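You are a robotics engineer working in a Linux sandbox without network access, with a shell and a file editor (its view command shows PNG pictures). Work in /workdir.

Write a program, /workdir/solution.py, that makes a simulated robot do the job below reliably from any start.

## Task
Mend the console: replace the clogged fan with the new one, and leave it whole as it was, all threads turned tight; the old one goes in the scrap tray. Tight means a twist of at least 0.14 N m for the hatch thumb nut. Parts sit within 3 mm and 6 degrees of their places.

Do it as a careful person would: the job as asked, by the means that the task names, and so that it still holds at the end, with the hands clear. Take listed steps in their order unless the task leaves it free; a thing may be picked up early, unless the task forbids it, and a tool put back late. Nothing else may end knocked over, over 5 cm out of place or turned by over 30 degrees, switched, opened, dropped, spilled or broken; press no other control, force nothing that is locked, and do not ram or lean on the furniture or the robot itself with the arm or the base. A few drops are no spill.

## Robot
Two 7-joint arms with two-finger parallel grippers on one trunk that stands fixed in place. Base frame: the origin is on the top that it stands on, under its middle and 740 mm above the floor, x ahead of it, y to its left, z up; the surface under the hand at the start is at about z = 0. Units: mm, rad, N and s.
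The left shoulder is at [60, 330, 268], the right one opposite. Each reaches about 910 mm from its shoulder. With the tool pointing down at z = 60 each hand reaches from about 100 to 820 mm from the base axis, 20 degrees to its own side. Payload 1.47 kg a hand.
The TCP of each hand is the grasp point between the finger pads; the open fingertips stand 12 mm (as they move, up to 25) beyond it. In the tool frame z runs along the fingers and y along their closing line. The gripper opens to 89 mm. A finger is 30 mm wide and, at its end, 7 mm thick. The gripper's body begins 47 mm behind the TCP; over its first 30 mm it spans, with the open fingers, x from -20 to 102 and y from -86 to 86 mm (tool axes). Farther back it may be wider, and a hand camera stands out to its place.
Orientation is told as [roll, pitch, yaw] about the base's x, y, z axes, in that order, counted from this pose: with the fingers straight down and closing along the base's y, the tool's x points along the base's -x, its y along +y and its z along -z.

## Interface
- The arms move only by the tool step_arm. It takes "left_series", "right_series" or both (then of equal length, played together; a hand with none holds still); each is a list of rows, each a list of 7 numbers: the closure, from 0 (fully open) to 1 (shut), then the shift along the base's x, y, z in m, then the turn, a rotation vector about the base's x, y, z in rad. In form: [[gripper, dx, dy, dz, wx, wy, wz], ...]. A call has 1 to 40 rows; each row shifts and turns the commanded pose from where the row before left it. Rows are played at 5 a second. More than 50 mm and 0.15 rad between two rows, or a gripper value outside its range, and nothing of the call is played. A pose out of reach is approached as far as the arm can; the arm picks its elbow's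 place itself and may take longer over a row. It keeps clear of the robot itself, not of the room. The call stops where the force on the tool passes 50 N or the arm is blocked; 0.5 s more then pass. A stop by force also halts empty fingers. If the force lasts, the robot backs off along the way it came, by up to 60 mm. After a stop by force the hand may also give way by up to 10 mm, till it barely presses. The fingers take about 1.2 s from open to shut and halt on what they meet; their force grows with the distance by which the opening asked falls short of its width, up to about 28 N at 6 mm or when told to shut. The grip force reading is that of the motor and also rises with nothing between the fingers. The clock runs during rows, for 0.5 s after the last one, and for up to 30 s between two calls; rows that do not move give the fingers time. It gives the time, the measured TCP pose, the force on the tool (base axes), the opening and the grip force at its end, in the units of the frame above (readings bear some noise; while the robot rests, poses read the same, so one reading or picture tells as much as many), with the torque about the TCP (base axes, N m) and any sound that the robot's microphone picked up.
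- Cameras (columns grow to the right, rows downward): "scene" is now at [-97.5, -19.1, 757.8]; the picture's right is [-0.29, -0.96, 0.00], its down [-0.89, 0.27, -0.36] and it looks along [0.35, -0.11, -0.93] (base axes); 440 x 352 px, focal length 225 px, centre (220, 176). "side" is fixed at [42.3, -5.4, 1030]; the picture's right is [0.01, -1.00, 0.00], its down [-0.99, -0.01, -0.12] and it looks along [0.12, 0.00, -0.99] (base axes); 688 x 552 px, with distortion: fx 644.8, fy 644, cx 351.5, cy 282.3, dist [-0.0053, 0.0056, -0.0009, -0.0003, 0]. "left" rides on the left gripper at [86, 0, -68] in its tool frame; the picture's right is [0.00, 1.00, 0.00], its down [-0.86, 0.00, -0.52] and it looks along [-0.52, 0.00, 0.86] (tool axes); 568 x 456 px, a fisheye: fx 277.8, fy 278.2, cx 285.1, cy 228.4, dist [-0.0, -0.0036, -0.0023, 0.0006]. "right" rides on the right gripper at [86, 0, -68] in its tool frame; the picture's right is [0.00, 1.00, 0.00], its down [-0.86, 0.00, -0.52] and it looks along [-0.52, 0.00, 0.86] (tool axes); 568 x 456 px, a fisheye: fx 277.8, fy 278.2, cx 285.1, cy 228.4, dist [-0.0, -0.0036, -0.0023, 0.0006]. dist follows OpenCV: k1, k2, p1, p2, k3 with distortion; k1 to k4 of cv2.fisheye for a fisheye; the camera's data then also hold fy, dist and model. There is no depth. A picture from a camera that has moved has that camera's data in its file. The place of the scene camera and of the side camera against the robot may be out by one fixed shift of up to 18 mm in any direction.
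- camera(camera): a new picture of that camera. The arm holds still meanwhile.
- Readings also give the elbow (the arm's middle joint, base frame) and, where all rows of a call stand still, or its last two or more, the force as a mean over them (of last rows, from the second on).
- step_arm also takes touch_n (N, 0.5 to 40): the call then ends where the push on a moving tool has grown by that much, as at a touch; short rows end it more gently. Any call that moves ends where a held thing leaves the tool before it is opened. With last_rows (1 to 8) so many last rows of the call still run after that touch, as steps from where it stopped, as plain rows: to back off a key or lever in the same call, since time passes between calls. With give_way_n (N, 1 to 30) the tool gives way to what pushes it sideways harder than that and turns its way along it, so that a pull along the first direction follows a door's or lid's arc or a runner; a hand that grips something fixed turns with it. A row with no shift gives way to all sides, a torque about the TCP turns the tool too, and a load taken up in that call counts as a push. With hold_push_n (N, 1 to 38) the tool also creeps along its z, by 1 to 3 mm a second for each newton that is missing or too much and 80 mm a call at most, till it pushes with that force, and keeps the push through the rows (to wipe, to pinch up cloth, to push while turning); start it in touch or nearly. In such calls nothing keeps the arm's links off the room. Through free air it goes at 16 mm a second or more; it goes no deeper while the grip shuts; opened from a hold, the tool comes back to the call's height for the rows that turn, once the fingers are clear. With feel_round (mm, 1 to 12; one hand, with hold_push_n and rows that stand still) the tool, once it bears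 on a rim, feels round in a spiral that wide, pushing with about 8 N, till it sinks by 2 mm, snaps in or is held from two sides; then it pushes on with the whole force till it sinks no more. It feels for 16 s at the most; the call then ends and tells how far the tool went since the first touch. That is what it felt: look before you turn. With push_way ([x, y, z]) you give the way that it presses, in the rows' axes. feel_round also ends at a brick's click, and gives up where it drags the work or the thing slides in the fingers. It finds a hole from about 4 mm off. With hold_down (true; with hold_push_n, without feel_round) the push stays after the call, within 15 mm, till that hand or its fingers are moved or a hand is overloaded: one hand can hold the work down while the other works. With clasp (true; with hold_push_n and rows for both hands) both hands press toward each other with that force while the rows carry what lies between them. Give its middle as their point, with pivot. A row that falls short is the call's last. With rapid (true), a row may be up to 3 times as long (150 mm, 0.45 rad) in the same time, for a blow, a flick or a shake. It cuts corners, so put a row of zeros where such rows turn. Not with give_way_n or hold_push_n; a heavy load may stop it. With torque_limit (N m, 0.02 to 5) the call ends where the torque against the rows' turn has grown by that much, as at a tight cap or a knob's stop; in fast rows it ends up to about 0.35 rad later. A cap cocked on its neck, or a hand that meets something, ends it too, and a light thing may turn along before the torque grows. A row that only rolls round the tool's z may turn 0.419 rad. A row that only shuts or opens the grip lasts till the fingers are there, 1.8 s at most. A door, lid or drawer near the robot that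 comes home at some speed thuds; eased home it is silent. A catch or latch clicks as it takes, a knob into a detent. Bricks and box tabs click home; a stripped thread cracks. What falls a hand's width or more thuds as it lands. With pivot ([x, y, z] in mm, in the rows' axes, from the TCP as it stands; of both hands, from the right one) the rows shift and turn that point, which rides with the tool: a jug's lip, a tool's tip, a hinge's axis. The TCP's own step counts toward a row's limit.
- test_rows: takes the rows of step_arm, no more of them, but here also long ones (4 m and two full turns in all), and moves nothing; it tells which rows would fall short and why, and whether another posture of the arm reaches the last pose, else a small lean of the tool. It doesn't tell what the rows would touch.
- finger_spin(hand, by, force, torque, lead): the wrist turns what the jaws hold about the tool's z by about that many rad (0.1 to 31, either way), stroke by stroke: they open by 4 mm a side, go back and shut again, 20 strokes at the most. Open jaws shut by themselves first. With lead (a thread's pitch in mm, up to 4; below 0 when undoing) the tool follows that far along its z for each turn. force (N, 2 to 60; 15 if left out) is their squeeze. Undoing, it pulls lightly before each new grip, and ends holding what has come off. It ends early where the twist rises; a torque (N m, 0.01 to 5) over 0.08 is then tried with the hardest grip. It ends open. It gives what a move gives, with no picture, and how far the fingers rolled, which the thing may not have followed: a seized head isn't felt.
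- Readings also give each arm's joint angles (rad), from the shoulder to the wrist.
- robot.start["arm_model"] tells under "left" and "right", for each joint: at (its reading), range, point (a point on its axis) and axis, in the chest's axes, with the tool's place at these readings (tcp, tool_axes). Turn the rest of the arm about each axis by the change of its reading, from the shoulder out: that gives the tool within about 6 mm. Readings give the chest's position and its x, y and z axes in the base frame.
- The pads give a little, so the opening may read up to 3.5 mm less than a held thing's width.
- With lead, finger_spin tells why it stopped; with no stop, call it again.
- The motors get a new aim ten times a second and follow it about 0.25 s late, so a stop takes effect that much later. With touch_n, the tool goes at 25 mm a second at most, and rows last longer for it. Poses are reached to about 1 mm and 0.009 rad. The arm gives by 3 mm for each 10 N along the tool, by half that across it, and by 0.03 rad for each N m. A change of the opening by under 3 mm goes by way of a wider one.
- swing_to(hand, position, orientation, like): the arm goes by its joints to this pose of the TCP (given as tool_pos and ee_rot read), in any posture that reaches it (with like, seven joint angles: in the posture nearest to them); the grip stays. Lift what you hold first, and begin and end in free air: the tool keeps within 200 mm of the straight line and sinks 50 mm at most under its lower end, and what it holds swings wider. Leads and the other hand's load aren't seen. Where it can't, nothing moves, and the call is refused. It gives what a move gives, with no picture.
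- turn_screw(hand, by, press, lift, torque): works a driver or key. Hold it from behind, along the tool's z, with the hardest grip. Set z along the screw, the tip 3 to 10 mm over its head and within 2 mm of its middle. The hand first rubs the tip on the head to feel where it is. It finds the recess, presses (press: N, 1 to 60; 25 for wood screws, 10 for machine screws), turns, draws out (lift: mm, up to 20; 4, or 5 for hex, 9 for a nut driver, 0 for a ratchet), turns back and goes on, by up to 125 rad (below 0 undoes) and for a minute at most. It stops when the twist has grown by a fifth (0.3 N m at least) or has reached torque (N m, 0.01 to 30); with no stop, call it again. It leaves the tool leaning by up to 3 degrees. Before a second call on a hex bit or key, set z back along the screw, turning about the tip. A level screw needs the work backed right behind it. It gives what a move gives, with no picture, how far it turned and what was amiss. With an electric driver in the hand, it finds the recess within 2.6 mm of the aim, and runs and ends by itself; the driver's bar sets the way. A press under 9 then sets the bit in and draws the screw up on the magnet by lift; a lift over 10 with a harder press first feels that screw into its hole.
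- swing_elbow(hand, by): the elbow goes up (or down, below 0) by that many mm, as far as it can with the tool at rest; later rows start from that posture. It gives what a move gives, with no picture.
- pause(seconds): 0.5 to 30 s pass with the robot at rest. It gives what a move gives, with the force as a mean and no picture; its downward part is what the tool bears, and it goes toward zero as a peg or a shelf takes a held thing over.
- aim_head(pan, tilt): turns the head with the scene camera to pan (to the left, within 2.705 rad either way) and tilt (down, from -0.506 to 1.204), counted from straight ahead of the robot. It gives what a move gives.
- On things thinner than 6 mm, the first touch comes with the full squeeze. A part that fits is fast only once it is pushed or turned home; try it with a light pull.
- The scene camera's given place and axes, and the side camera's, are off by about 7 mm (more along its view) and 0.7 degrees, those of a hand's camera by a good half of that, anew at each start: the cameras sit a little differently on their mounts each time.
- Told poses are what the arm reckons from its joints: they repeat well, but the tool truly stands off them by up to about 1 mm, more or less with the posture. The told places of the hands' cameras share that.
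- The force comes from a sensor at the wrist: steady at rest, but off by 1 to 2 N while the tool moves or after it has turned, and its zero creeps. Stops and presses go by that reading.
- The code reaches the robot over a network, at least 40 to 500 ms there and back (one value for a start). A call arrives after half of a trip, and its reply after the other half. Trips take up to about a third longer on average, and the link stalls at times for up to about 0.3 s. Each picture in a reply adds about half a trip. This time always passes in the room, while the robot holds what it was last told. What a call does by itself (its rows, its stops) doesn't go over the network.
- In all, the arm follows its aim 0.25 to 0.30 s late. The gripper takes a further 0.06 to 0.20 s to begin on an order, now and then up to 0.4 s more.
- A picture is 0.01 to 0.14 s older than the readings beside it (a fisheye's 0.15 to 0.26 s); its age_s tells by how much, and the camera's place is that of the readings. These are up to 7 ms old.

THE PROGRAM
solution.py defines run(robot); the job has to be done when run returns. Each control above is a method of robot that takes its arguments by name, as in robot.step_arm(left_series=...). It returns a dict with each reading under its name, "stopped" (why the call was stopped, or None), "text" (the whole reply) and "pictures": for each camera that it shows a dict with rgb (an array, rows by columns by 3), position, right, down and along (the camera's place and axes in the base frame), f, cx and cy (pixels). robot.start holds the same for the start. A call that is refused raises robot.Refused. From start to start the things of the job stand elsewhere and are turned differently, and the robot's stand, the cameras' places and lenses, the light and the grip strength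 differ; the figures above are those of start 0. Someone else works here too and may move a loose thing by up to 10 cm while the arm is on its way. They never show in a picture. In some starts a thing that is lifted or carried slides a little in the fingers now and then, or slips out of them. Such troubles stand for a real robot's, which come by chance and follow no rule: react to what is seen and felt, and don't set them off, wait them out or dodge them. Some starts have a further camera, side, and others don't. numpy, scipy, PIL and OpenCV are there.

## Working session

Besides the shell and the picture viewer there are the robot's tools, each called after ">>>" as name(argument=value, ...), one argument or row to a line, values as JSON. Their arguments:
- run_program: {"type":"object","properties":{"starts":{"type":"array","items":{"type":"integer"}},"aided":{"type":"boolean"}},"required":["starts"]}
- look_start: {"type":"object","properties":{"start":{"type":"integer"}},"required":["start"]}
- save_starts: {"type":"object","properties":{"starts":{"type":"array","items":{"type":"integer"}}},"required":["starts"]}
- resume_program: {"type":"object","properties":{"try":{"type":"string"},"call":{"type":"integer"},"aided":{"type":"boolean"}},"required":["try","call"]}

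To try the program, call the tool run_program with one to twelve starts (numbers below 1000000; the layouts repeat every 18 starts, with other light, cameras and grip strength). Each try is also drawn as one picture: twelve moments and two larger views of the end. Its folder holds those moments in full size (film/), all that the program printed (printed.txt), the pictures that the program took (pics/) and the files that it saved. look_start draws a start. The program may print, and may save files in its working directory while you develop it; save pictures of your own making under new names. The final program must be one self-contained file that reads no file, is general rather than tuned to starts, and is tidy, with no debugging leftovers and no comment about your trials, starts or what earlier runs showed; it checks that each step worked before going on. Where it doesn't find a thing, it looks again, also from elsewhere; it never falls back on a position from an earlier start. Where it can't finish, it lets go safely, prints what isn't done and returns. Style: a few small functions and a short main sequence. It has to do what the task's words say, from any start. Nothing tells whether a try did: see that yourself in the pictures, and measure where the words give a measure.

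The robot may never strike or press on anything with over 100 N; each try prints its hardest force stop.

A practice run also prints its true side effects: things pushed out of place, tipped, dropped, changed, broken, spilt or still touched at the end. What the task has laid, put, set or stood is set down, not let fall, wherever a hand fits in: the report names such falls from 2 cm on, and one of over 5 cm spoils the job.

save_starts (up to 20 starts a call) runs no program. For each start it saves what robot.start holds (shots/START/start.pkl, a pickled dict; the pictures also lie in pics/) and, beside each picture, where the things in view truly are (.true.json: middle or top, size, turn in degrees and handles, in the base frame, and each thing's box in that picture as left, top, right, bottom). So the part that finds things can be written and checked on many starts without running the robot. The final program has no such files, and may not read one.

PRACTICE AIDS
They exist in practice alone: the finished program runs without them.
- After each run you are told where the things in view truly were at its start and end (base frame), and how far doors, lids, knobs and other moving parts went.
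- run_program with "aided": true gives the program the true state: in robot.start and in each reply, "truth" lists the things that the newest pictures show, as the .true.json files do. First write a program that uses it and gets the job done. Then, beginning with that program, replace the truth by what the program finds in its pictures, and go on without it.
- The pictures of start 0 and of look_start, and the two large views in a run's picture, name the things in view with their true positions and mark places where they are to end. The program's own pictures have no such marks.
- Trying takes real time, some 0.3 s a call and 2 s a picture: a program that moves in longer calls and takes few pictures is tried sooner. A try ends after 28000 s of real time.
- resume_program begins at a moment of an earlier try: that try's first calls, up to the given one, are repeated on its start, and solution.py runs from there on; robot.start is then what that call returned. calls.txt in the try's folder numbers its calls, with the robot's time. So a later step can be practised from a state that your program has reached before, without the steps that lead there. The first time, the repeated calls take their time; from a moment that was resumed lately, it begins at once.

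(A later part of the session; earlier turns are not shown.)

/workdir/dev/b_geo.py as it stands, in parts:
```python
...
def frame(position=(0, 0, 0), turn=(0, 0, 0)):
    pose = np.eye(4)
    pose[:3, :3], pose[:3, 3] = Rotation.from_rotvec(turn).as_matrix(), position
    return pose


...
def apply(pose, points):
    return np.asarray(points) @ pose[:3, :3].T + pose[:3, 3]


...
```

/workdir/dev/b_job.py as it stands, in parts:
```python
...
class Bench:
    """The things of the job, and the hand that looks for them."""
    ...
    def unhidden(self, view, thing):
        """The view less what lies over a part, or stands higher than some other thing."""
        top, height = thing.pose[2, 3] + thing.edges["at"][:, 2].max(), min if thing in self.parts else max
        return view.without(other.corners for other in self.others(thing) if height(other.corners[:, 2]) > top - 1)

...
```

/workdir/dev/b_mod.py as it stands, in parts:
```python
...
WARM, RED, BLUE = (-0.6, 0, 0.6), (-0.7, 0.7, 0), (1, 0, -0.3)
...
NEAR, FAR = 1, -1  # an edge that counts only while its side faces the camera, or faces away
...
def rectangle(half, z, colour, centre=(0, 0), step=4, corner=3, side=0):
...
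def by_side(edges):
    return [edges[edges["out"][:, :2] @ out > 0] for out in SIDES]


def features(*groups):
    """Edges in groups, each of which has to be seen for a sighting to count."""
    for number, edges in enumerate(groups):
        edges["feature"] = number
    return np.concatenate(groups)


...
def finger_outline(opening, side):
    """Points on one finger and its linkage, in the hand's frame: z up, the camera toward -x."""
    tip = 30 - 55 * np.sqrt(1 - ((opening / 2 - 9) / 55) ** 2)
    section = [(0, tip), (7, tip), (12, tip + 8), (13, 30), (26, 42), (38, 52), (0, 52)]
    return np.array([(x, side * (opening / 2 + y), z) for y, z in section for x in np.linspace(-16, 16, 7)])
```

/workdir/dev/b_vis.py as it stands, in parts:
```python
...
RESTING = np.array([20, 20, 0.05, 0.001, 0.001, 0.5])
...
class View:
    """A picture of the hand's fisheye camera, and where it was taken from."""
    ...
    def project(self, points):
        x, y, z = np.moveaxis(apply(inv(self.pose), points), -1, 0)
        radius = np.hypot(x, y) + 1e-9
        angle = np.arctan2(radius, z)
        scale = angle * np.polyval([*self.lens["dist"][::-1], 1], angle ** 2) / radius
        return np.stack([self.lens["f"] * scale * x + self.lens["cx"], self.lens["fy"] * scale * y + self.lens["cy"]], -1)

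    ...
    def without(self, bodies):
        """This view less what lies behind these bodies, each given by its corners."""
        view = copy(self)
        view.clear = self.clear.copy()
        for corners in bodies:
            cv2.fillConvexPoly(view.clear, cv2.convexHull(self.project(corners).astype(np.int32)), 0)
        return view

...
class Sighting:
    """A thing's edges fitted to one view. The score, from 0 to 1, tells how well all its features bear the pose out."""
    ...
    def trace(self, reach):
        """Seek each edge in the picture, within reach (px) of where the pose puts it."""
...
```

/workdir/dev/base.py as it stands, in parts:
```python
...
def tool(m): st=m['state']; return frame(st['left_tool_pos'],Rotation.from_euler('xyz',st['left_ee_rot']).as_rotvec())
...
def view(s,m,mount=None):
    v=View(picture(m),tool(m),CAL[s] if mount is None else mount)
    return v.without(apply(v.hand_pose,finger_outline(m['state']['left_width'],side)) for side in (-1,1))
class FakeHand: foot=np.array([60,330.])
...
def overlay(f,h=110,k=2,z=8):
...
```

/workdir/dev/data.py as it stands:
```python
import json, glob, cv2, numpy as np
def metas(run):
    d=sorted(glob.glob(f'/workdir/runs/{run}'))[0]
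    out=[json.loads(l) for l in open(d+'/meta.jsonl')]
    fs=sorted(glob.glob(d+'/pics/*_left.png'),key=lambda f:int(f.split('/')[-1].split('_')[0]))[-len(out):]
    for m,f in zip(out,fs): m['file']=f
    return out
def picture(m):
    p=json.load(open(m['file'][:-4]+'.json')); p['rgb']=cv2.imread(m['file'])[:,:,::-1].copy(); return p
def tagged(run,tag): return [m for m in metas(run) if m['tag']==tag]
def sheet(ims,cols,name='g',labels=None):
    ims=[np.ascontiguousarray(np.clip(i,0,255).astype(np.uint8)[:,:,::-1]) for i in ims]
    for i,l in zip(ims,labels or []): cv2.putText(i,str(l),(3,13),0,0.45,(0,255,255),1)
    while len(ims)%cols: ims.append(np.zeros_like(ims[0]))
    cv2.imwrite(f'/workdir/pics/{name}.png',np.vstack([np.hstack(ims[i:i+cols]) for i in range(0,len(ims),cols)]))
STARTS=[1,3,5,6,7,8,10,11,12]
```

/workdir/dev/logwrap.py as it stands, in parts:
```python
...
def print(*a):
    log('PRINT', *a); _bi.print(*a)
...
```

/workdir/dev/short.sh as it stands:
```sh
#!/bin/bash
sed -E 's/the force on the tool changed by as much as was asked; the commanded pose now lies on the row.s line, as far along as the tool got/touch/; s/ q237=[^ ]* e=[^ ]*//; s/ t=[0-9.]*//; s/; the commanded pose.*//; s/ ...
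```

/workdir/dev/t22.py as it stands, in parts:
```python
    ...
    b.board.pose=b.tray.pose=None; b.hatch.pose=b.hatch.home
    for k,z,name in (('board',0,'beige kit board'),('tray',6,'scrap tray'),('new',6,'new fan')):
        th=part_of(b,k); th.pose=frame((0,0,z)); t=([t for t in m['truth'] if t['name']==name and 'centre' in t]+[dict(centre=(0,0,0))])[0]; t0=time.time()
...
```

```bash
cd /workdir/dev; cat >> base.py <<'E'
def view2(m):
    v=View(picture(m),tool(m),np.array(m['mount']))
    return v.without(apply(v.hand_pose,finger_outline(m['state']['left_width'],side)) for side in (-1,1))
def bench2(m):
    b=Bench(FakeHand())
    for t,p in zip((b.board,b.tray,b.console,*b.parts),m['poses']): t.pose=None if p is None else np.array(p)
    b.held=None if m['held'] is None else b.parts[m['held']]; b.hold=None if m['hold'] is None else np.array(m['hold'])
    return b
def true_of(m,name): return [t for t in m['truth'] if t['name']==name and 'centre' in t]
RUN20=[18,19,20,21,24,25,27,28,29,32,33,34]
E
cat > t30.py <<'E'
from base import *
ms=metas('020_start24'); ims=[]
for i in (8,12,9,11):
    m=ms[i]; v=view2(m); b=bench2(m); T=frame((257,-125,6))
    f=Sighting(b.unhidden(v,b.tray),b.tray.edges,T,np.full(6,1e-3)); print(f.score)
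    ims.append(overlay(f,None,1.4))
sheet(ims,2)
E
python3 t30.py
```

```text
0.1681355148536601
0.2631463016601465
0.12082356370790058
0.3818778353077596
```

View /workdir/pics/g.png

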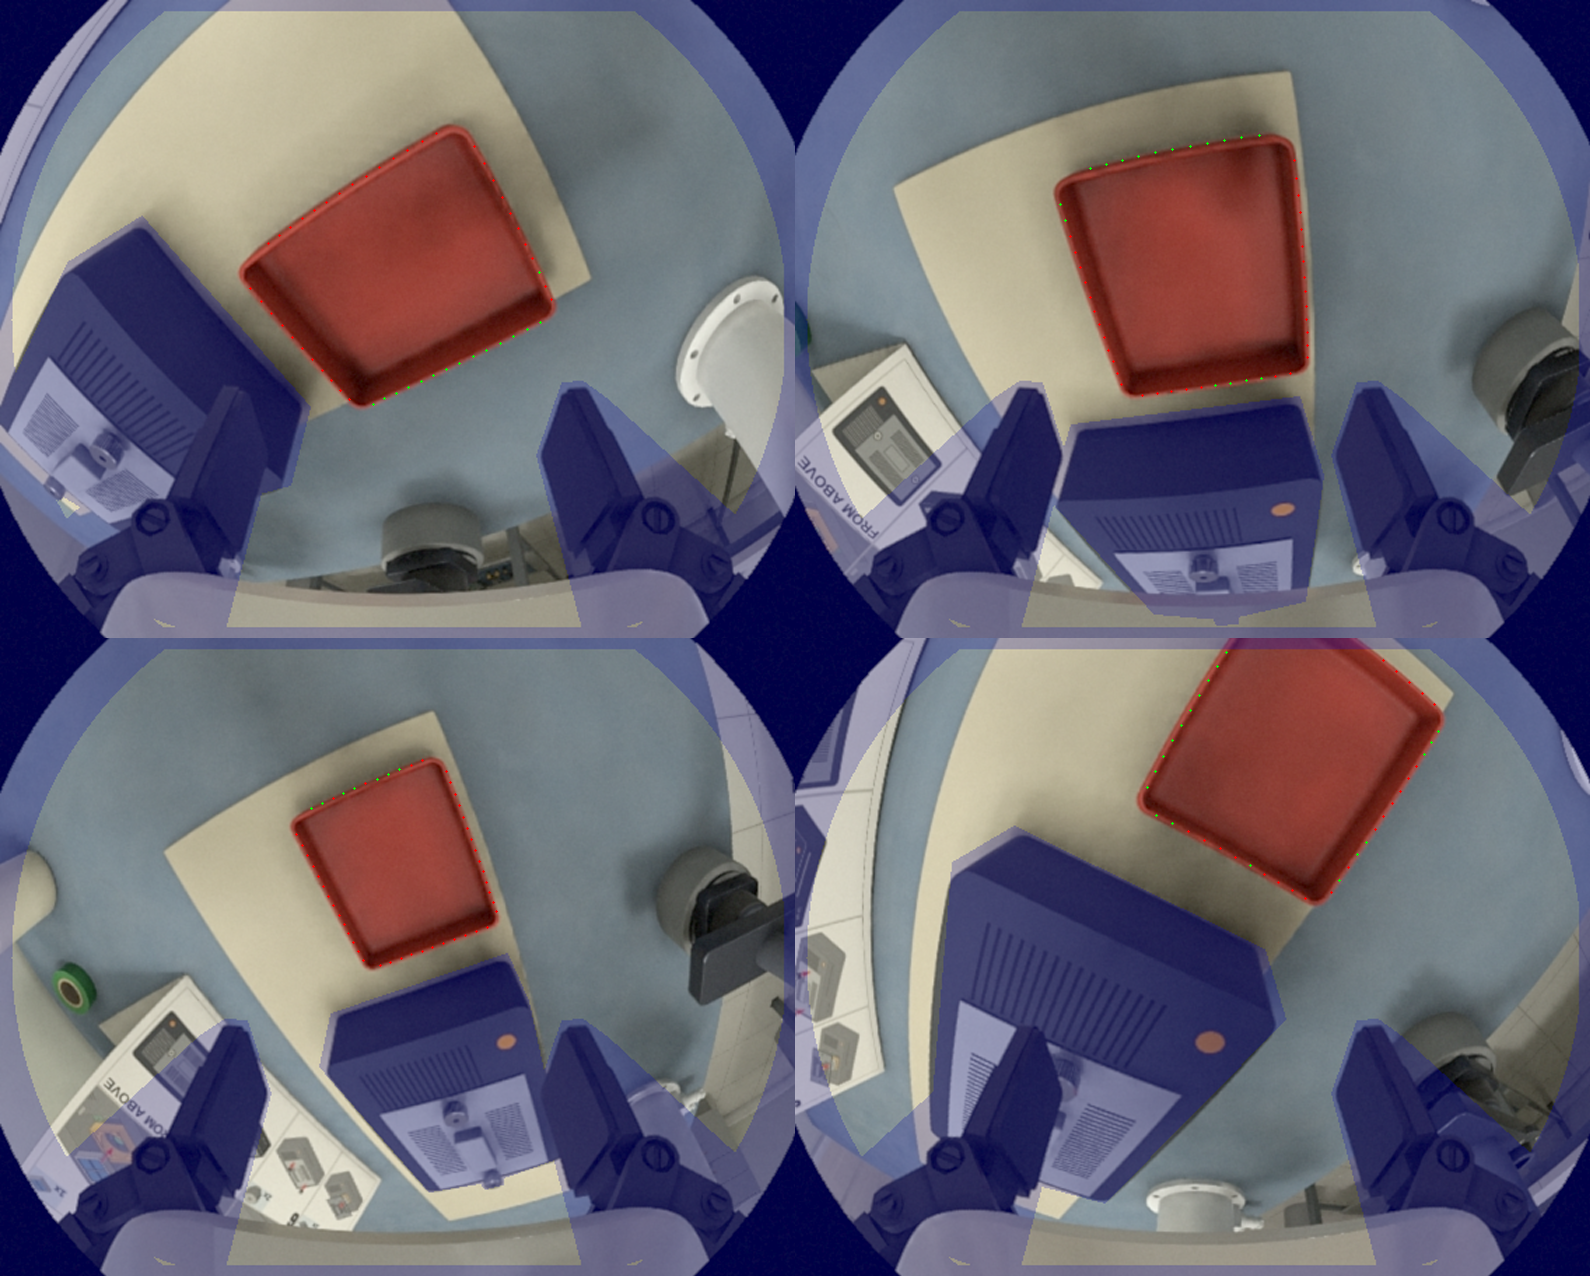

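```bash
cd /workdir/dev; cat > t31.py <<'E'
from base import *
# fit the tray's rim size and height
data=[]
for s in RUN20:
    ms=metas(f'020_start{s}')
    n=0
    for m in ms[6:40]:
        t=true_of(m,'scrap tray')
        if not t or m['poses'][1] is None: continue
        T=frame((*t[0]['centre'][:2],6))
        if norm(tool(m)[:2,3]-T[:2,3])>130: continue
        n+=1
        if n>8: break
        v=view2(m); b=bench2(m); b.tray.pose=T
        data.append((s,b.unhidden(v,b.tray),T))
print(len(data))
x=np.array([54,64,28.,53,63])
def model(x): return features(*by_side(np.r_[rectangle((x[0],x[1]),x[2],RED,side=FAR,step=8,corner=10),rectangle((x[3],x[4]),0,RED,side=NEAR,step=8,corner=10)]))
for it in range(4):
    fs=[]
    for s,v,T in data:
        f=Sighting(v,model(x),T,np.full(6,1e-3)); f.pose=T; f.trace(4 if it<2 else 2); fs.append((s,f,T))
    def res(y):
        out=[]
        for s,f,T in fs:
            e=f.edges; at=e['at'].copy(); top=at[:,2]>1; d=y[:5]-x
            at[:,0]+=e['out'][:,0]*np.where(top,d[0],d[3]); at[:,1]+=e['out'][:,1]*np.where(top,d[1],d[4]); at[:,2]+=top*d[2]
            k=5+2*RUN20.index(s)
            out.append(((f.view.project(apply(T@frame((y[k],y[k+1],0)),at))-f.pixel)*f.normal).sum(1)*np.sqrt(f.strength))
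        return np.r_[np.concatenate(out),(y[:5]-x)*.01,y[5:]*.1]
    r=least_squares(res,np.r_[x,np.zeros(24)],loss='soft_l1',f_scale=.5); x=r.x[:5]; print(x,r.x[5:].round(1),np.median(np.abs(r.fun)),np.percentile(np.abs(r.fun),90))
print(np.array([Sighting(v,model(x),T,RESTING).score for s,v,T in data]))
print('near edges',sum((f.edges['at'][:,2]<1).sum() for s,f,T in fs))
E
timeout 550 python3 -u t31.py
```

```text
96
[55.01 64.94 27.23 54.06 63.95] [-0.6 -0.5 -0.1  0.  -0.2 -0.3 -0.9  0.1  0.6  0.4 -0.2 -0.2 -0.   0.   0.7  0.7 -0.5  1.1  0.3  0.1  0.2  0.  -0.7  0.1] 0.20191019818050981 0.6544574604608475
[54.99 64.93 27.27 54.02 63.95] [-0.6 -0.5 -0.2  0.  -0.2 -0.3 -0.9  0.1  0.6  0.4 -0.2 -0.2 -0.   0.   0.7  0.7 -0.5  1.1  0.3  0.1  0.1  0.1 -0.7  0.1] 0.20169856689526805 0.6528453039908861
[55.   64.93 27.26 54.02 63.96] [-0.6 -0.5 -0.2  0.  -0.2 -0.3 -0.9  0.1  0.6  0.4 -0.2 -0.2 -0.   0.   0.7  0.7 -0.5  1.   0.3  0.1  0.1  0.1 -0.7  0.1] 0.19777835712771824 0.6535861212762577
[55.   64.93 27.26 54.02 63.96] [-0.6 -0.5 -0.2  0.  -0.2 -0.3 -0.9  0.1  0.6  0.4 -0.2 -0.2 -0.   0.   0.7  0.7 -0.5  1.   0.3  0.   0.1  0.1 -0.7  0.1] 0.1983990165967826 0.6571225315934588
[0.97 0.93 0.95 0.94 0.97 0.97 0.97 0.97 0.97 0.97 0.97 0.97 0.81 0.97 0.93 0.97 0.97 0.85 0.97 0.93 0.8  0.97 0.97 0.97 0.83 0.89 0.91 0.77 0.78 0.97 0.97 0.97 0.92 0.97 0.97 0.97 0.95 0.97 0.97
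 0.97 0.97 0.97 0.97 0.97 0.97 0.97 0.97 0.95 0.97 0.97 0.97 0.94 0.97 0.97 0.97 0.95 0.97 0.97 0.95 0.97 0.97 0.97 0.97 0.97 0.97 0.95 0.95 0.93 0.97 0.97 0.95 0.97 0.97 0.93 0.9  0.92 0.9  0.95
 0.97 0.97 0.97 0.97 0.97 0.94 0.97 0.97 0.97 0.97 0.97 0.97 0.97 0.97 0.97 0.97 0.83 0.97]
near edges 1112
```

```bash
cd /workdir/runs; ../dev/short.sh 020_start28/log.txt | grep -v 'scrap tray' | awk '/=== STEP set_aside/{f=1} f' | grep -v -E '^#[0-9]+ PIC|test every row|swing_elbow' | cut -c1-200 | sed -n 1,140p
```

```text
=== STEP set_aside thumb nut t 99.0
#47 l 10r c0.00 d=[-40.1,-244.3,26.7]  p=[237.3,-29.5,161.8] r=[0.008,-0.003,2.63] F=[-0.4,-3.6,0.3] T=[0.51,0.0,0.04] w=88.8
   > sight thumb nut 0.80 [238.0 -29.3 76.9] yaw 87.5 tilt 0.0 0.1s
#49 l 12r c0.00 d=[0.7,0.2,0.1]  p=[237.7,-29.5,162.0] r=[-0.002,0.007,1.431] F=[-0.2,-2.5,0.3] T=[0.35,0.02,0.04] w=88.8
   > sight thumb nut 0.83 [237.2 -29.4 76.4] yaw 85.9 tilt 0.0 0.0s
   > merge [237.3 -28.9 75.6] yaw 91.1 tilt 0.0 0.0s
   > locate thumb nut [237.3 -28.9 77.0] yaw 91.1 tilt 0.0 TRUE [237.0, -30.0, 85.0] yaw -90.0 tilt 0 ERR 1.3 0.1s
   > first_workable [237.3 -28.9 103.5] yaw 31.1 tilt 0.0 0.0s
   > plan_grasp [237.3 -28.9 103.5] yaw 31.1 tilt 0.0 roll -1.49 0.0s
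#52 l 10r c0.62 d=[-0.4,0.6,1.5]  p=[236.8,-28.5,163.0] r=[-0.003,-0.005,0.546] F=[0.0,-1.3,0.2] T=[0.2,0.0,0.02] w=33.5
   > confirm thumb nut 0.73 moved [-0.1 -0.3] TRUE [237.0, -30.0, 85.0] yaw -90.0 tilt 0 ERR 1.3
#54 l 3r c0.62 d=[0.4,-0.7,-29.5]  p=[237.2,-29.4,132.8] r=[0.005,-0.003,0.539] F=[-0.1,-1.1,0.4] T=[0.14,0.01,0.02] w=33.5
#55 l 9r c0.62 d=[0.0,0.2,-29.3] {'touch_n': 5} p=[237.6,-29.5,103.7] r=[-0.002,0.003,0.548] F=[-0.1,0.0,-0.2] T=[0.02,-0.02,0.0] w=33.5
#56 l 1r c1.00 d=[0.0,0.0,0.0]  p=[237.5,-29.3,103.9] r=[-0.002,0.003,0.548] F=[-0.3,0.8,0.6] T=[0.05,0.03,0.04] w=22.0
#57 l finger_spin {'by': -31, 'lead': -1} p=[237.3,-29.3,105.4] r=[0.009,-0.002,-1.547] F=[0.1,-1.5,0.2] T=[0.22,0.05,0.03] w=32.8 | fingers rolled: -16.755 / strokes: 6
#58 l finger_spin {'by': -31, 'lead': -1} p=[237.3,-29.1,107.8] r=[0.003,0.01,-1.551] F=[0.0,-1.7,0.4] T=[0.25,0.02,0.01] w=32.8 | fingers rolled: -15.708 / strokes: 6
#59 l finger_spin {'by': -31, 'lead': -1} p=[238.0,-29.4,113.9] r=[-0.005,0.01,-1.553] F=[-0.4,-1.6,-0.1] T=[0.26,-0.01,0.02] w=22.0 | fingers rolled: -6.283 / strokes: 3 / stopped: it has come off it
#60 l 9r c1.00 d=[0.0,0.0,28.0] {'touch_n': 8} p=[237.4,-29.4,141.9] r=[-0.003,0.01,-1.553] F=[0.1,-0.2,-0.2] T=[0.01,0.03,0.0] w=22.0
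   > first_workable [242.3 -79.0 100.5] yaw 1.0 tilt 0.0 0.6s
#62 l 38r c1.00 d=[4.9,-49.6,-21.4]  p=[240.7,-79.2,120.6] r=[-0.004,0.0,0.021] F=[0.0,2.8,-0.1] T=[-0.4,-0.03,-0.03] w=22.0
#63 l 12r c1.00 d=[1.6,0.2,-28.1] {'touch_n': 4} p=[241.9,-79.3,101.0] r=[-0.004,0.0,0.021] F=[0.3,-0.6,0.2] T=[0.07,0.03,0.0] w=22.0 | stopped in row 11: touch
#64 l 1r c0.62 d=[0.0,0.0,0.0]  p=[241.9,-79.3,100.9] r=[-0.004,0.0,0.021] F=[0.3,-0.1,0.1] T=[0.04,0.05,-0.01] w=33.5
#65 l 5r c0.62 d=[0.0,0.0,34.1]  p=[242.2,-79.4,135.2] r=[-0.004,0.0,0.021] F=[-0.1,-0.3,-0.2] T=[0.05,-0.02,-0.01] w=33.5
=== STEP set_aside thumb nut t 302.1
#66 l 23r c0.62 d=[-5.2,200.2,26.8]  p=[235.9,120.8,161.3] r=[0.009,0.002,2.869] F=[0.1,-4.2,-0.1] T=[0.61,0.07,0.06] w=33.5
   > sight thumb nut 0.81 [239.1 119.8 79.7] yaw 90.0 tilt 0.0 0.0s
#69 l 12r c0.62 d=[3.2,-1.0,3.5]  p=[238.5,120.4,165.0] r=[0.002,-0.003,1.679] F=[0.0,-3.1,0.1] T=[0.45,0.04,0.05] w=33.5
   > sight thumb nut 0.82 [237.2 119.7 79.5] yaw 94.4 tilt 0.0 0.0s
   > merge [237.4 120.6 77.4] yaw 91.5 tilt 0.0 0.0s
   > locate thumb nut [237.4 120.6 77.0] yaw 91.5 tilt 0.0 TRUE [237.0, 120.0, 85.0] yaw -90.0 tilt 0 ERR 0.9 0.1s
   > first_workable [237.4 120.6 103.5] yaw 31.5 tilt 0.0 0.0s
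   > plan_grasp [237.4 120.6 103.5] yaw 31.5 tilt 0.0 roll -1.72 0.0s
#72 l 11r c0.62 d=[-1.1,0.2,-1.5]  p=[238.2,120.2,163.2] r=[-0.003,0.002,0.551] F=[0.1,-0.7,-0.2] T=[0.09,0.03,0.02] w=33.5
   > confirm thumb nut 0.84 moved [-0.3  0.3] TRUE [237.0, 120.0, 85.0] yaw -90.0 tilt 0 ERR 0.9
#74 l 3r c0.62 d=[-1.1,0.7,-29.7]  p=[236.4,120.7,133.6] r=[-0.002,0.002,0.545] F=[0.1,-1.3,0.1] T=[0.19,0.03,0.03] w=33.5
#75 l 9r c0.62 d=[0.7,0.2,-30.1] {'touch_n': 5} p=[236.9,121.1,103.7] r=[0.0,-0.007,0.554] F=[-0.2,0.2,0.0] T=[-0.03,-0.02,-0.01] w=33.5
#76 l 1r c1.00 d=[0.0,0.0,0.0]  p=[237.0,121.0,103.8] r=[-0.002,-0.007,0.554] F=[0.4,-0.4,0.0] T=[-0.05,0.02,0.01] w=22.0
#77 l finger_spin {'by': -31, 'lead': -1} p=[237.2,120.4,106.2] r=[0.0,0.019,-0.505] F=[0.0,-0.1,-0.1] T=[0.02,0.02,-0.02] w=32.8 | fingers rolled: -17.802 / strokes: 6
#78 l finger_spin {'by': -31, 'lead': -1} p=[237.9,120.0,108.0] r=[-0.011,0.014,-0.505] F=[-0.3,0.0,-0.2] T=[0.0,-0.04,-0.01] w=32.8 | fingers rolled: -15.708 / strokes: 6
#79 l finger_spin {'by': -31, 'lead': -1} p=[237.2,121.1,113.3] r=[-0.016,0.016,-0.51] F=[-0.2,0.0,-0.6] T=[0.0,-0.02,-0.02] w=22.0 | fingers rolled: -6.283 / strokes: 3 / stopped: it has come off its
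#80 l 9r c1.00 d=[0.0,0.0,28.0] {'touch_n': 8} p=[237.5,120.7,141.7] r=[-0.016,0.016,-0.51] F=[0.0,-0.3,-0.1] T=[0.04,0.01,-0.01] w=22.0
   > first_workable [292.3 -78.9 100.5] yaw -29.2 tilt 0.0 1.0s
#82 l 11r c1.00 d=[54.8,-199.6,-21.2]  p=[292.4,-79.0,119.9] r=[0.0,0.003,-0.509] F=[0.1,-0.1,-0.2] T=[0.02,0.02,0.0] w=22.0
#84 l 11r c1.00 d=[0.1,0.1,-27.4] {'touch_n': 4} p=[292.4,-79.0,100.4] r=[0.0,0.002,-0.509] F=[0.2,-0.5,0.4] T=[0.01,-0.01,0.01] w=22.0 | stopped in row 10: touch
#85 l 1r c0.62 d=[0.0,0.0,0.0]  p=[292.4,-78.9,100.3] r=[0.0,0.003,-0.509] F=[-0.1,0.3,0.2] T=[-0.05,-0.03,0.01] w=33.5
#86 l 5r c0.62 d=[0.0,0.0,34.7]  p=[292.7,-78.8,134.8] r=[0.0,0.003,-0.509] F=[-0.1,0.1,0.0] T=[-0.02,-0.02,0.01] w=33.5
=== STEP set_aside hatch t 509.2
#88 l 25r c0.62 d=[-55.2,124.4,24.3]  p=[237.1,45.9,159.5] r=[0.002,-0.002,2.733] F=[0.2,-3.0,-0.2] T=[0.41,0.07,0.03] w=33.5
   > sight hatch 0.89 [237.0 45.8 74.1] yaw 90.2 tilt 0.1 0.0s
#91 l 12r c0.62 d=[-0.2,-0.1,-0.4]  p=[236.8,45.5,159.3] r=[0.002,0.0,1.527] F=[0.3,-1.7,0.0] T=[0.23,0.06,0.03] w=33.5
   > sight hatch 0.96 [237.0 45.8 74.0] yaw 90.2 tilt 0.1 0.0s
   > merge [237.0 45.8 74.0] yaw 90.2 tilt 0.1 0.0s
   > locate hatch [237.0 45.8 74.0] yaw 90.2 tilt 0.0 TRUE [237.0, 45.0, 84.0] yaw -90.0 tilt 0 ERR 0.9 0.1s
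   > first_workable [237.0 45.8 103.5] yaw 90.2 tilt 0.0 0.0s
   > plan_grasp [237.0 45.8 103.5] yaw 90.2 tilt 0.0 roll -0.55 0.0s
#94 l 3r c0.55 d=[0.2,0.3,4.2]  p=[236.9,45.4,163.6] r=[-0.007,-0.005,1.571] F=[0.3,-1.6,-0.2] T=[0.23,0.07,0.03] w=39.5
   > confirm hatch 0.97 moved [ 0.3 -0. ] TRUE [237.0, 45.0, 84.0] yaw -90.0 tilt 0 ERR 0.9
#96 l 3r c0.55 d=[0.4,0.3,-30.1]  p=[237.2,46.8,132.7] r=[0.002,0.0,1.58] F=[0.1,-1.8,0.1] T=[0.24,0.03,0.03] w=39.5
#97 l 9r c0.55 d=[0.1,-1.1,-29.2] {'touch_n': 5} p=[237.4,45.3,103.7] r=[0.002,0.0,1.571] F=[0.0,0.0,0.4] T=[0.01,-0.01,0.0] w=39.5
#98 l 1r c1.00 d=[0.0,0.0,0.0]  p=[237.4,45.3,103.9] r=[0.002,0.0,1.571] F=[0.1,0.1,0.3] T=[-0.04,-0.03,0.01] w=28.0
#99 l 9r c1.00 d=[0.0,0.0,28.0] {'touch_n': 8} p=[237.1,45.2,131.8] r=[0.002,0.0,1.571] F=[0.2,0.2,-1.0] T=[-0.03,0.03,0.0] w=28.0
   > first_workable [291.2 380.6 35.9] yaw 90.0 tilt 0.0 3.0s
#101 l 15r c1.00 d=[54.1,335.4,-75.9]  p=[291.3,379.8,56.4] r=[0.002,0.004,1.571] F=[0.2,0.2,-1.0] T=[-0.03,0.02,0.01] w=28.0
#103 l 12r c1.00 d=[-0.5,0.5,-28.6] {'touch_n': 4} p=[291.8,380.0,35.8] r=[0.002,0.002,1.571] F=[0.3,-0.1,0.1] T=[0.07,0.05,-0.01] w=28.0 | stopped in row 10: touch
#104 l 1r c0.55 d=[0.0,0.0,0.0]  p=[291.8,380.0,35.8] r=[0.004,0.002,1.571] F=[0.0,0.1,0.1] T=[-0.01,-0.01,0.01] w=40.0
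#105 l 7r c0.55 d=[0.0,0.0,99.2]  p=[292.1,380.3,135.6] r=[-0.002,0.002,1.571] F=[0.1,0.2,-0.2] T=[-0.03,0.01,0.01] w=40.0
=== STEP set_aside dust filter t 544.8
#107 l 12r c0.55 d=[-54.7,-334.4,10.7]  p=[237.3,46.2,146.1] r=[-0.003,0.002,2.728] F=[0.1,-0.9,-0.2] T=[0.13,0.03,0.02] w=40.0
   > sight dust filter 0.98 [237.4 45.4 61.0] yaw 0.1 tilt 0.4 0.0s
#110 l 12r c0.55 d=[-0.1,-0.8,-0.3]  p=[237.3,45.4,145.8] r=[0.002,-0.002,1.53] F=[0.1,0.0,0.0] T=[0.01,0.02,0.0] w=40.0
   > sight dust filter 0.98 [237.3 45.6 60.5] yaw -0.0 tilt 0.4 0.0s
   > merge [237.2 45.5 60.7] yaw 0.1 tilt 0.4 0.0s
   > locate dust filter [237.2 45.5 61.0] yaw 0.1 tilt 0.0 TRUE [237.0, 45.0, 67.0] yaw -90.0 tilt 0 ERR 0.5 0.1s
   > first_workable [237.2 45.5 89.1] yaw 90.1 tilt 0.0 0.0s
   > plan_grasp [237.2 45.5 89.1] yaw 90.1 tilt 0.0 roll -0.56 0.0s
#113 l 3r c0.30 d=[-0.1,0.1,3.3]  p=[237.3,45.2,149.2] r=[0.002,-0.002,1.571] F=[0.2,-0.2,-0.4] T=[0.04,0.02,0.0] w=62.0
   > confirm dust filter 0.98 moved [-0.1 -0.1] TRUE [237.0, 45.0, 67.0] yaw -90.0 tilt 0 ERR 0.5
#115 l 3r c0.30 d=[-0.2,0.2,-30.1]  p=[237.1,45.5,118.9] r=[0.0,0.002,1.571] F=[0.3,-0.2,0.0] T=[0.03,0.05,0.01] w=62.0
#116 l 9r c0.30 d=[0.0,-0.1,-29.8] {'touch_n': 5} p=[237.1,45.6,88.9] r=[0.002,0.002,1.571] F=[0.1,0.3,-0.1] T=[-0.05,0.02,-0.02] w=62.0
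#117 l 1r c1.00 d=[0.0,0.0,0.0]  p=[237.1,45.5,89.1] r=[0.0,0.002,1.576] F=[-0.1,0.3,0.0] T=[-0.07,-0.03,-0.01] w=50.0
#118 l 9r c1.00 d=[0.0,0.0,28.0] {'touch_n': 8} p=[237.0,45.2,116.7] r=[0.0,0.002,1.576] F=[0.1,-0.2,0.0] T=[0.05,0.03,-0.01] w=50.0
   > first_workable [341.6 201.2 34.1] yaw 90.3 tilt 0.0 1.0s
#120 l 14r c1.00 d=[104.6,156.0,-62.6]  p=[341.9,201.8,54.3] r=[0.0,-0.004,1.574] F=[0.1,0.1,0.1] T=[0.0,0.02,0.0] w=50.0
#121 l 12r c1.00 d=[-0.3,-0.6,-28.2] {'touch_n': 4} p=[342.1,201.5,33.8] r=[-0.004,0.002,1.574] F=[-0.1,-0.1,1.0] T=[0.02,0.02,0.01] w=50.0 | stopped in row 11: touch
#122 l 1r c0.30 d=[0.0,0.0,0.0]  p=[342.1,201.6,33.7] r=[-0.004,0.002,1.574] F=[0.0,-0.1,0.0] T=[0.0,-0.01,0.01] w=62.0
#123 l 7r c0.30 d=[0.0,0.0,101.3]  p=[341.8,201.4,135.1] r=[-0.004,0.002,1.574] F=[0.0,-0.3,-0.1] T=[0.05,0.02,0.01] w=62.0
=== STEP set_aside air duct t 573.8
#124 l 11r c0.30 d=[-104.5,-155.6,-0.1]  p=[237.0,45.9,134.7] r=[-0.002,-0.002,2.731] F=[0.0,-0.9,-0.3] T=[0.13,0.02,0.02] w=62.0
   > sight air duct 0.90 [236.9 45.8 48.8] yaw 0.2 tilt 0.3 0.0s
#127 l 12r c0.30 d=[0.2,-0.3,0.2]  p=[237.4,45.8,135.3] r=[0.003,0.0,1.531] F=[-0.1,0.1,-0.2] T=[-0.02,-0.01,0.0] w=62.0
   > sight air duct 0.96 [237.2 45.6 48.9] yaw 0.1 tilt 0.3 0.0s
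   > merge [237.1 45.7 49.0] yaw 0.2 tilt 0.2 0.0s
   > locate air duct [237.1 45.7 49.0] yaw 0.2 tilt 0.0 TRUE [237.0, 45.0, 57.0] yaw -90.0 tilt 0 ERR 0.7 0.1s
   > first_workable [237.1 45.7 72.6] yaw 90.2 tilt 0.0 0.0s
   > plan_grasp [237.1 45.7 72.6] yaw 90.2 tilt 0.0 roll -0.55 0.0s
#130 l 3r c0.22 d=[-0.3,-0.1,-2.7]  p=[236.2,46.3,132.1] r=[0.004,0.0,1.571] F=[0.0,0.0,-0.1] T=[0.0,0.01,0.01] w=68.8
   > confirm air duct 0.96 moved [0.2 0.3] TRUE [237.0, 45.0, 57.0] yaw -90.0 tilt 0 ERR 0.7
#132 l 3r c0.22 d=[1.1,-0.4,-29.5]  p=[237.5,45.5,103.0] r=[0.004,-0.002,1.571] F=[0.1,-0.3,-0.4] T=[0.05,0.01,0.01] w=68.8
#133 l 9r c0.22 d=[-0.2,0.4,-30.4] {'touch_n': 5} p=[237.4,45.8,72.8] r=[-0.005,-0.005,1.579] F=[0.1,-0.3,0.3] T=[0.03,0.01,-0.01] w=68.8
#134 l 1r c1.00 d=[0.0,0.0,0.0]  p=[237.5,45.7,73.1] r=[-0.005,0.0,1.578] F=[0.0,-0.4,0.2] T=[0.01,0.07,-0.03] w=57.2 | heard: pop
#135 l 9r c1.00 d=[0.0,0.0,28.0] {'touch_n': 8} p=[237.4,45.8,100.4] r=[-0.005,0.0,1.578] F=[-0.2,0.0,-0.4] T=[0.01,-0.03,0.0] w=57.2
   > first_workable [322.5 -169.1 30.1] yaw 90.4 tilt 0.0 1.3s
#137 l 15r c1.00 d=[85.1,-214.9,-50.3]  p=[322.9,-169.5,50.4] r=[-0.005,0.0,1.578] F=[-0.1,0.1,-0.1] T=[-0.01,-0.02,0.02] w=57.2
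#138 l 12r c1.00 d=[-0.4,0.4,-28.3] {'touch_n': 4} p=[323.2,-169.0,30.1] r=[-0.005,0.0,1.578] F=[0.1,-0.3,0.2] T=[0.03,-0.02,-0.02] w=57.2 | stopped in row 11: touch
#139 l 1r c0.22 d=[0.0,0.0,0.0]  p=[322.7,-169.2,30.2] r=[0.004,0.002,1.578] F=[0.1,0.2,-0.3] T=[-0.01,0.0,-0.01] w=69.2
#140 l 7r c0.22 d=[0.0,0.0,104.8]  p=[322.7,-169.0,134.7] r=[0.004,0.002,1.578] F=[0.0,0.1,-0.1] T=[0.0,0.0,0.0] w=69.2
=== STEP put_in_place clogged fan t 603.1
#141 l 9r c0.22 d=[-116.1,-56.2,0.3]  p=[206.6,-224.5,134.8] r=[0.002,0.0,2.43] F=[0.3,-0.7,0.0] T=[0.11,0.06,0.02] w=69.2
#143 l 12r c0.22 d=[-0.5,-1.8,0.2]  p=[206.3,-226.4,134.9] r=[-0.005,0.0,1.229] F=[-0.2,0.6,0.0] T=[-0.07,-0.05,-0.02] w=69.2
#145 l 6r c0.22 d=[-0.2,0.1,85.1]  p=[205.2,-226.7,220.0] r=[0.004,-0.002,1.028] F=[0.0,0.8,0.1] T=[-0.11,-0.02,-0.02] w=69.2
#147 l 15r c0.22 d=[0.9,0.4,0.0]  p=[205.4,-226.6,219.8] r=[0.003,-0.002,1.253] F=[0.0,0.4,0.2] T=[-0.05,-0.02,-0.01] w=69.2 | left hand out of reach, approached as far as the arm can: row 3 (row 3: t
#149 l 8r c0.22 d=[0.7,100.3,-69.8]  p=[205.5,-126.1,150.4] r=[-0.002,0.0,1.888] F=[-0.1,-0.5,0.4] T=[0.09,-0.02,0.0] w=69.2
#151 l 9r c0.22 d=[0.6,-200.2,-0.4]  p=[206.5,-316.7,149.4] r=[0.0,-0.005,1.794] F=[0.2,-0.2,-0.1] T=[0.03,0.03,0.0] w=69.2 | left hand out of reach, approached as far as the arm can: row 6 (row 6: th
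#153 l 8r c0.22 d=[-0.1,92.4,-14.4]  p=[206.8,-223.5,135.1] r=[0.0,0.007,2.429] F=[0.1,-0.5,0.2] T=[0.08,0.02,0.01] w=69.2
#155 l 12r c0.22 d=[-0.8,-2.6,-0.1]  p=[205.8,-226.2,135.2] r=[0.0,0.0,1.225] F=[0.3,0.2,0.3] T=[-0.02,0.02,-0.02] w=69.2
   > merge None 0.0s
#157 l 10r c0.22 d=[-6.0,1.5,-0.2]  p=[203.7,-226.5,135.0] r=[-0.002,0.002,0.859] F=[0.1,1.1,0.1] T=[-0.15,-0.01,-0.02] w=69.2 | left hand out of reach, approached as far as the arm can: row 4 (row 4:
#159 l 6r c0.22 d=[-3.9,1.8,85.0]  p=[203.4,-226.5,134.9] r=[-0.002,0.002,0.859] F=[0.4,1.0,0.2] T=[-0.13,0.03,-0.02] w=69.2 | left hand out of reach, approached as far as the arm can: row 1 (row 1: t
#161 l 16r c0.22 d=[-3.6,1.8,85.1]  p=[202.2,-225.9,160.8] r=[0.005,-0.003,1.391] F=[0.1,0.1,0.3] T=[0.0,0.0,-0.01] w=69.2 | left hand out of reach, approached as far as the arm can: row 5 (row 5: the
#163 l 4r c0.22 d=[-1.5,1.0,-25.8]  p=[200.6,-224.7,135.0] r=[-0.005,-0.001,1.412] F=[0.1,0.1,-0.1] T=[0.01,0.01,-0.01] w=69.2
#165 l 17r c0.22 d=[0.6,-0.2,0.0]  p=[200.9,-224.7,134.9] r=[-0.002,-0.002,2.825] F=[0.0,-1.1,0.0] T=[0.15,0.01,0.02] w=69.2 | left hand out of reach, approached as far as the arm can: row 11 (row 11:
#167 l 16r c0.22 d=[0.3,-0.2,85.1]  p=[201.3,-224.8,162.6] r=[0.002,0.003,2.232] F=[0.3,-0.8,0.0] T=[0.12,0.03,0.01] w=69.2 | left hand out of reach, approached as far as the arm can: row 5 (row 5: th
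#169 l 6r c0.22 d=[-0.1,-0.1,57.4]  p=[201.2,-224.7,162.3] r=[0.002,0.003,2.234] F=[0.0,-0.6,0.3] T=[0.11,0.0,0.01] w=69.2 | left hand out of reach, approached as far as the arm can: row 1 (row 1: the
#171 l 6r c0.22 d=[0.0,99.8,-12.3]  p=[201.2,-224.7,162.3] r=[0.002,0.003,2.234] F=[0.0,-0.7,0.1] T=[0.12,-0.01,0.0] w=69.2 | left hand out of reach, approached as far as the arm can: row 1 (row 1: th
#173 l 7r c0.22 d=[0.0,-100.2,-12.3]  p=[201.4,-232.4,162.1] r=[0.002,0.004,2.201] F=[0.2,-0.8,0.3] T=[0.12,0.03,0.0] w=69.2 | left hand out of reach, approached as far as the arm can: row 1 (row 1: t
#175 l 10r c0.22 d=[178.6,112.4,67.9]  p=[380.2,-120.4,229.8] r=[0.0,-0.003,-3.142] F=[0.0,-1.1,0.2] T=[0.16,0.02,0.01] w=69.2
#177 l 10r c0.22 d=[-173.3,-102.8,-94.8]  p=[206.5,-223.6,134.6] r=[-0.005,0.003,2.234] F=[0.2,-0.6,0.4] T=[0.09,0.04,0.0] w=69.2
#179 l 1r c0.22 d=[0.0,0.0,0.0]  p=[206.6,-223.5,134.6] r=[-0.005,0.003,2.236] F=[0.2,-0.5,0.4] T=[0.07,0.03,0.01] w=69.2
#180 l 3r c0.22 d=[0.0,0.0,0.4]  p=[206.6,-223.5,134.6] r=[-0.005,0.003,2.236] F=[0.3,-0.5,0.2] T=[0.09,0.04,0.01] w=69.2
#181 l 5r c0.22 d=[0.3,-2.0,0.4]  p=[206.8,-225.2,135.3] r=[0.002,-0.003,2.428] F=[0.0,-0.7,0.2] T=[0.11,0.01,0.0] w=69.2
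#183 l 13r c0.22 d=[0.1,-0.3,84.7]  p=[206.5,-225.7,159.3] r=[0.002,-0.002,2.033] F=[0.0,-0.4,0.2] T=[0.07,0.0,0.0] w=69.2 | left hand out of reach, approached as far as the arm can: row 4 (row 4: the
#185 l 9r c0.22 d=[0.0,0.8,-24.3]  p=[206.5,-224.8,134.8] r=[0.0,-0.002,1.232] F=[0.0,0.4,0.1] T=[-0.05,-0.02,0.0] w=69.2
#187 l 6r c0.22 d=[0.0,-0.1,85.2]  p=[206.5,-225.2,220.2] r=[0.0,0.002,1.03] F=[-0.2,1.0,0.0] T=[-0.13,-0.05,-0.01] w=69.2
#189 l 15r c0.22 d=[0.0,0.3,-0.2]  p=[206.8,-224.9,219.9] r=[0.002,0.0,1.292] F=[0.0,0.5,-0.1] T=[-0.05,-0.01,-0.01] w=69.2 | left hand out of reach, approached as far as the arm can: row 3 (row 3: th
#191 l 8r c0.22 d=[-0.3,100.0,-69.9]  p=[206.3,-124.7,150.3] r=[-0.001,0.0,1.881] F=[0.0,-0.1,0.3] T=[0.03,0.0,0.0] w=69.2
#193 l 9r c0.22 d=[0.2,-200.2,-0.3]  p=[206.5,-314.0,150.5] r=[0.002,-0.002,1.792] F=[-0.1,-0.1,0.4] T=[0.02,-0.01,0.0] w=69.2 | left hand out of reach, approached as far as the arm can: row 6 (row 6:
#195 l 8r c0.22 d=[-0.4,89.7,-15.5]  p=[205.6,-224.1,135.0] r=[0.002,0.003,2.426] F=[-0.2,-1.1,0.1] T=[0.18,-0.03,0.02] w=69.2
#197 l 12r c0.22 d=[-0.0,-2.3,0.0]  p=[205.8,-226.1,134.6] r=[0.0,0.002,1.234] F=[0.1,0.7,0.3] T=[-0.09,0.0,-0.01] w=69.2
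#199 l 6r c0.22 d=[-0.2,-0.3,85.4]  p=[205.3,-226.4,220.6] r=[-0.005,0.0,1.019] F=[0.0,1.0,0.0] T=[-0.12,-0.03,-0.02] w=69.2
#201 l 15r c0.22 d=[0.3,0.0,-0.6]  p=[205.4,-226.3,220.3] r=[-0.005,0.0,1.251] F=[0.2,0.9,0.1] T=[-0.11,0.01,-0.02] w=69.2 | left hand out of reach, approached as far as the arm can: row 3 (row 3: the
```

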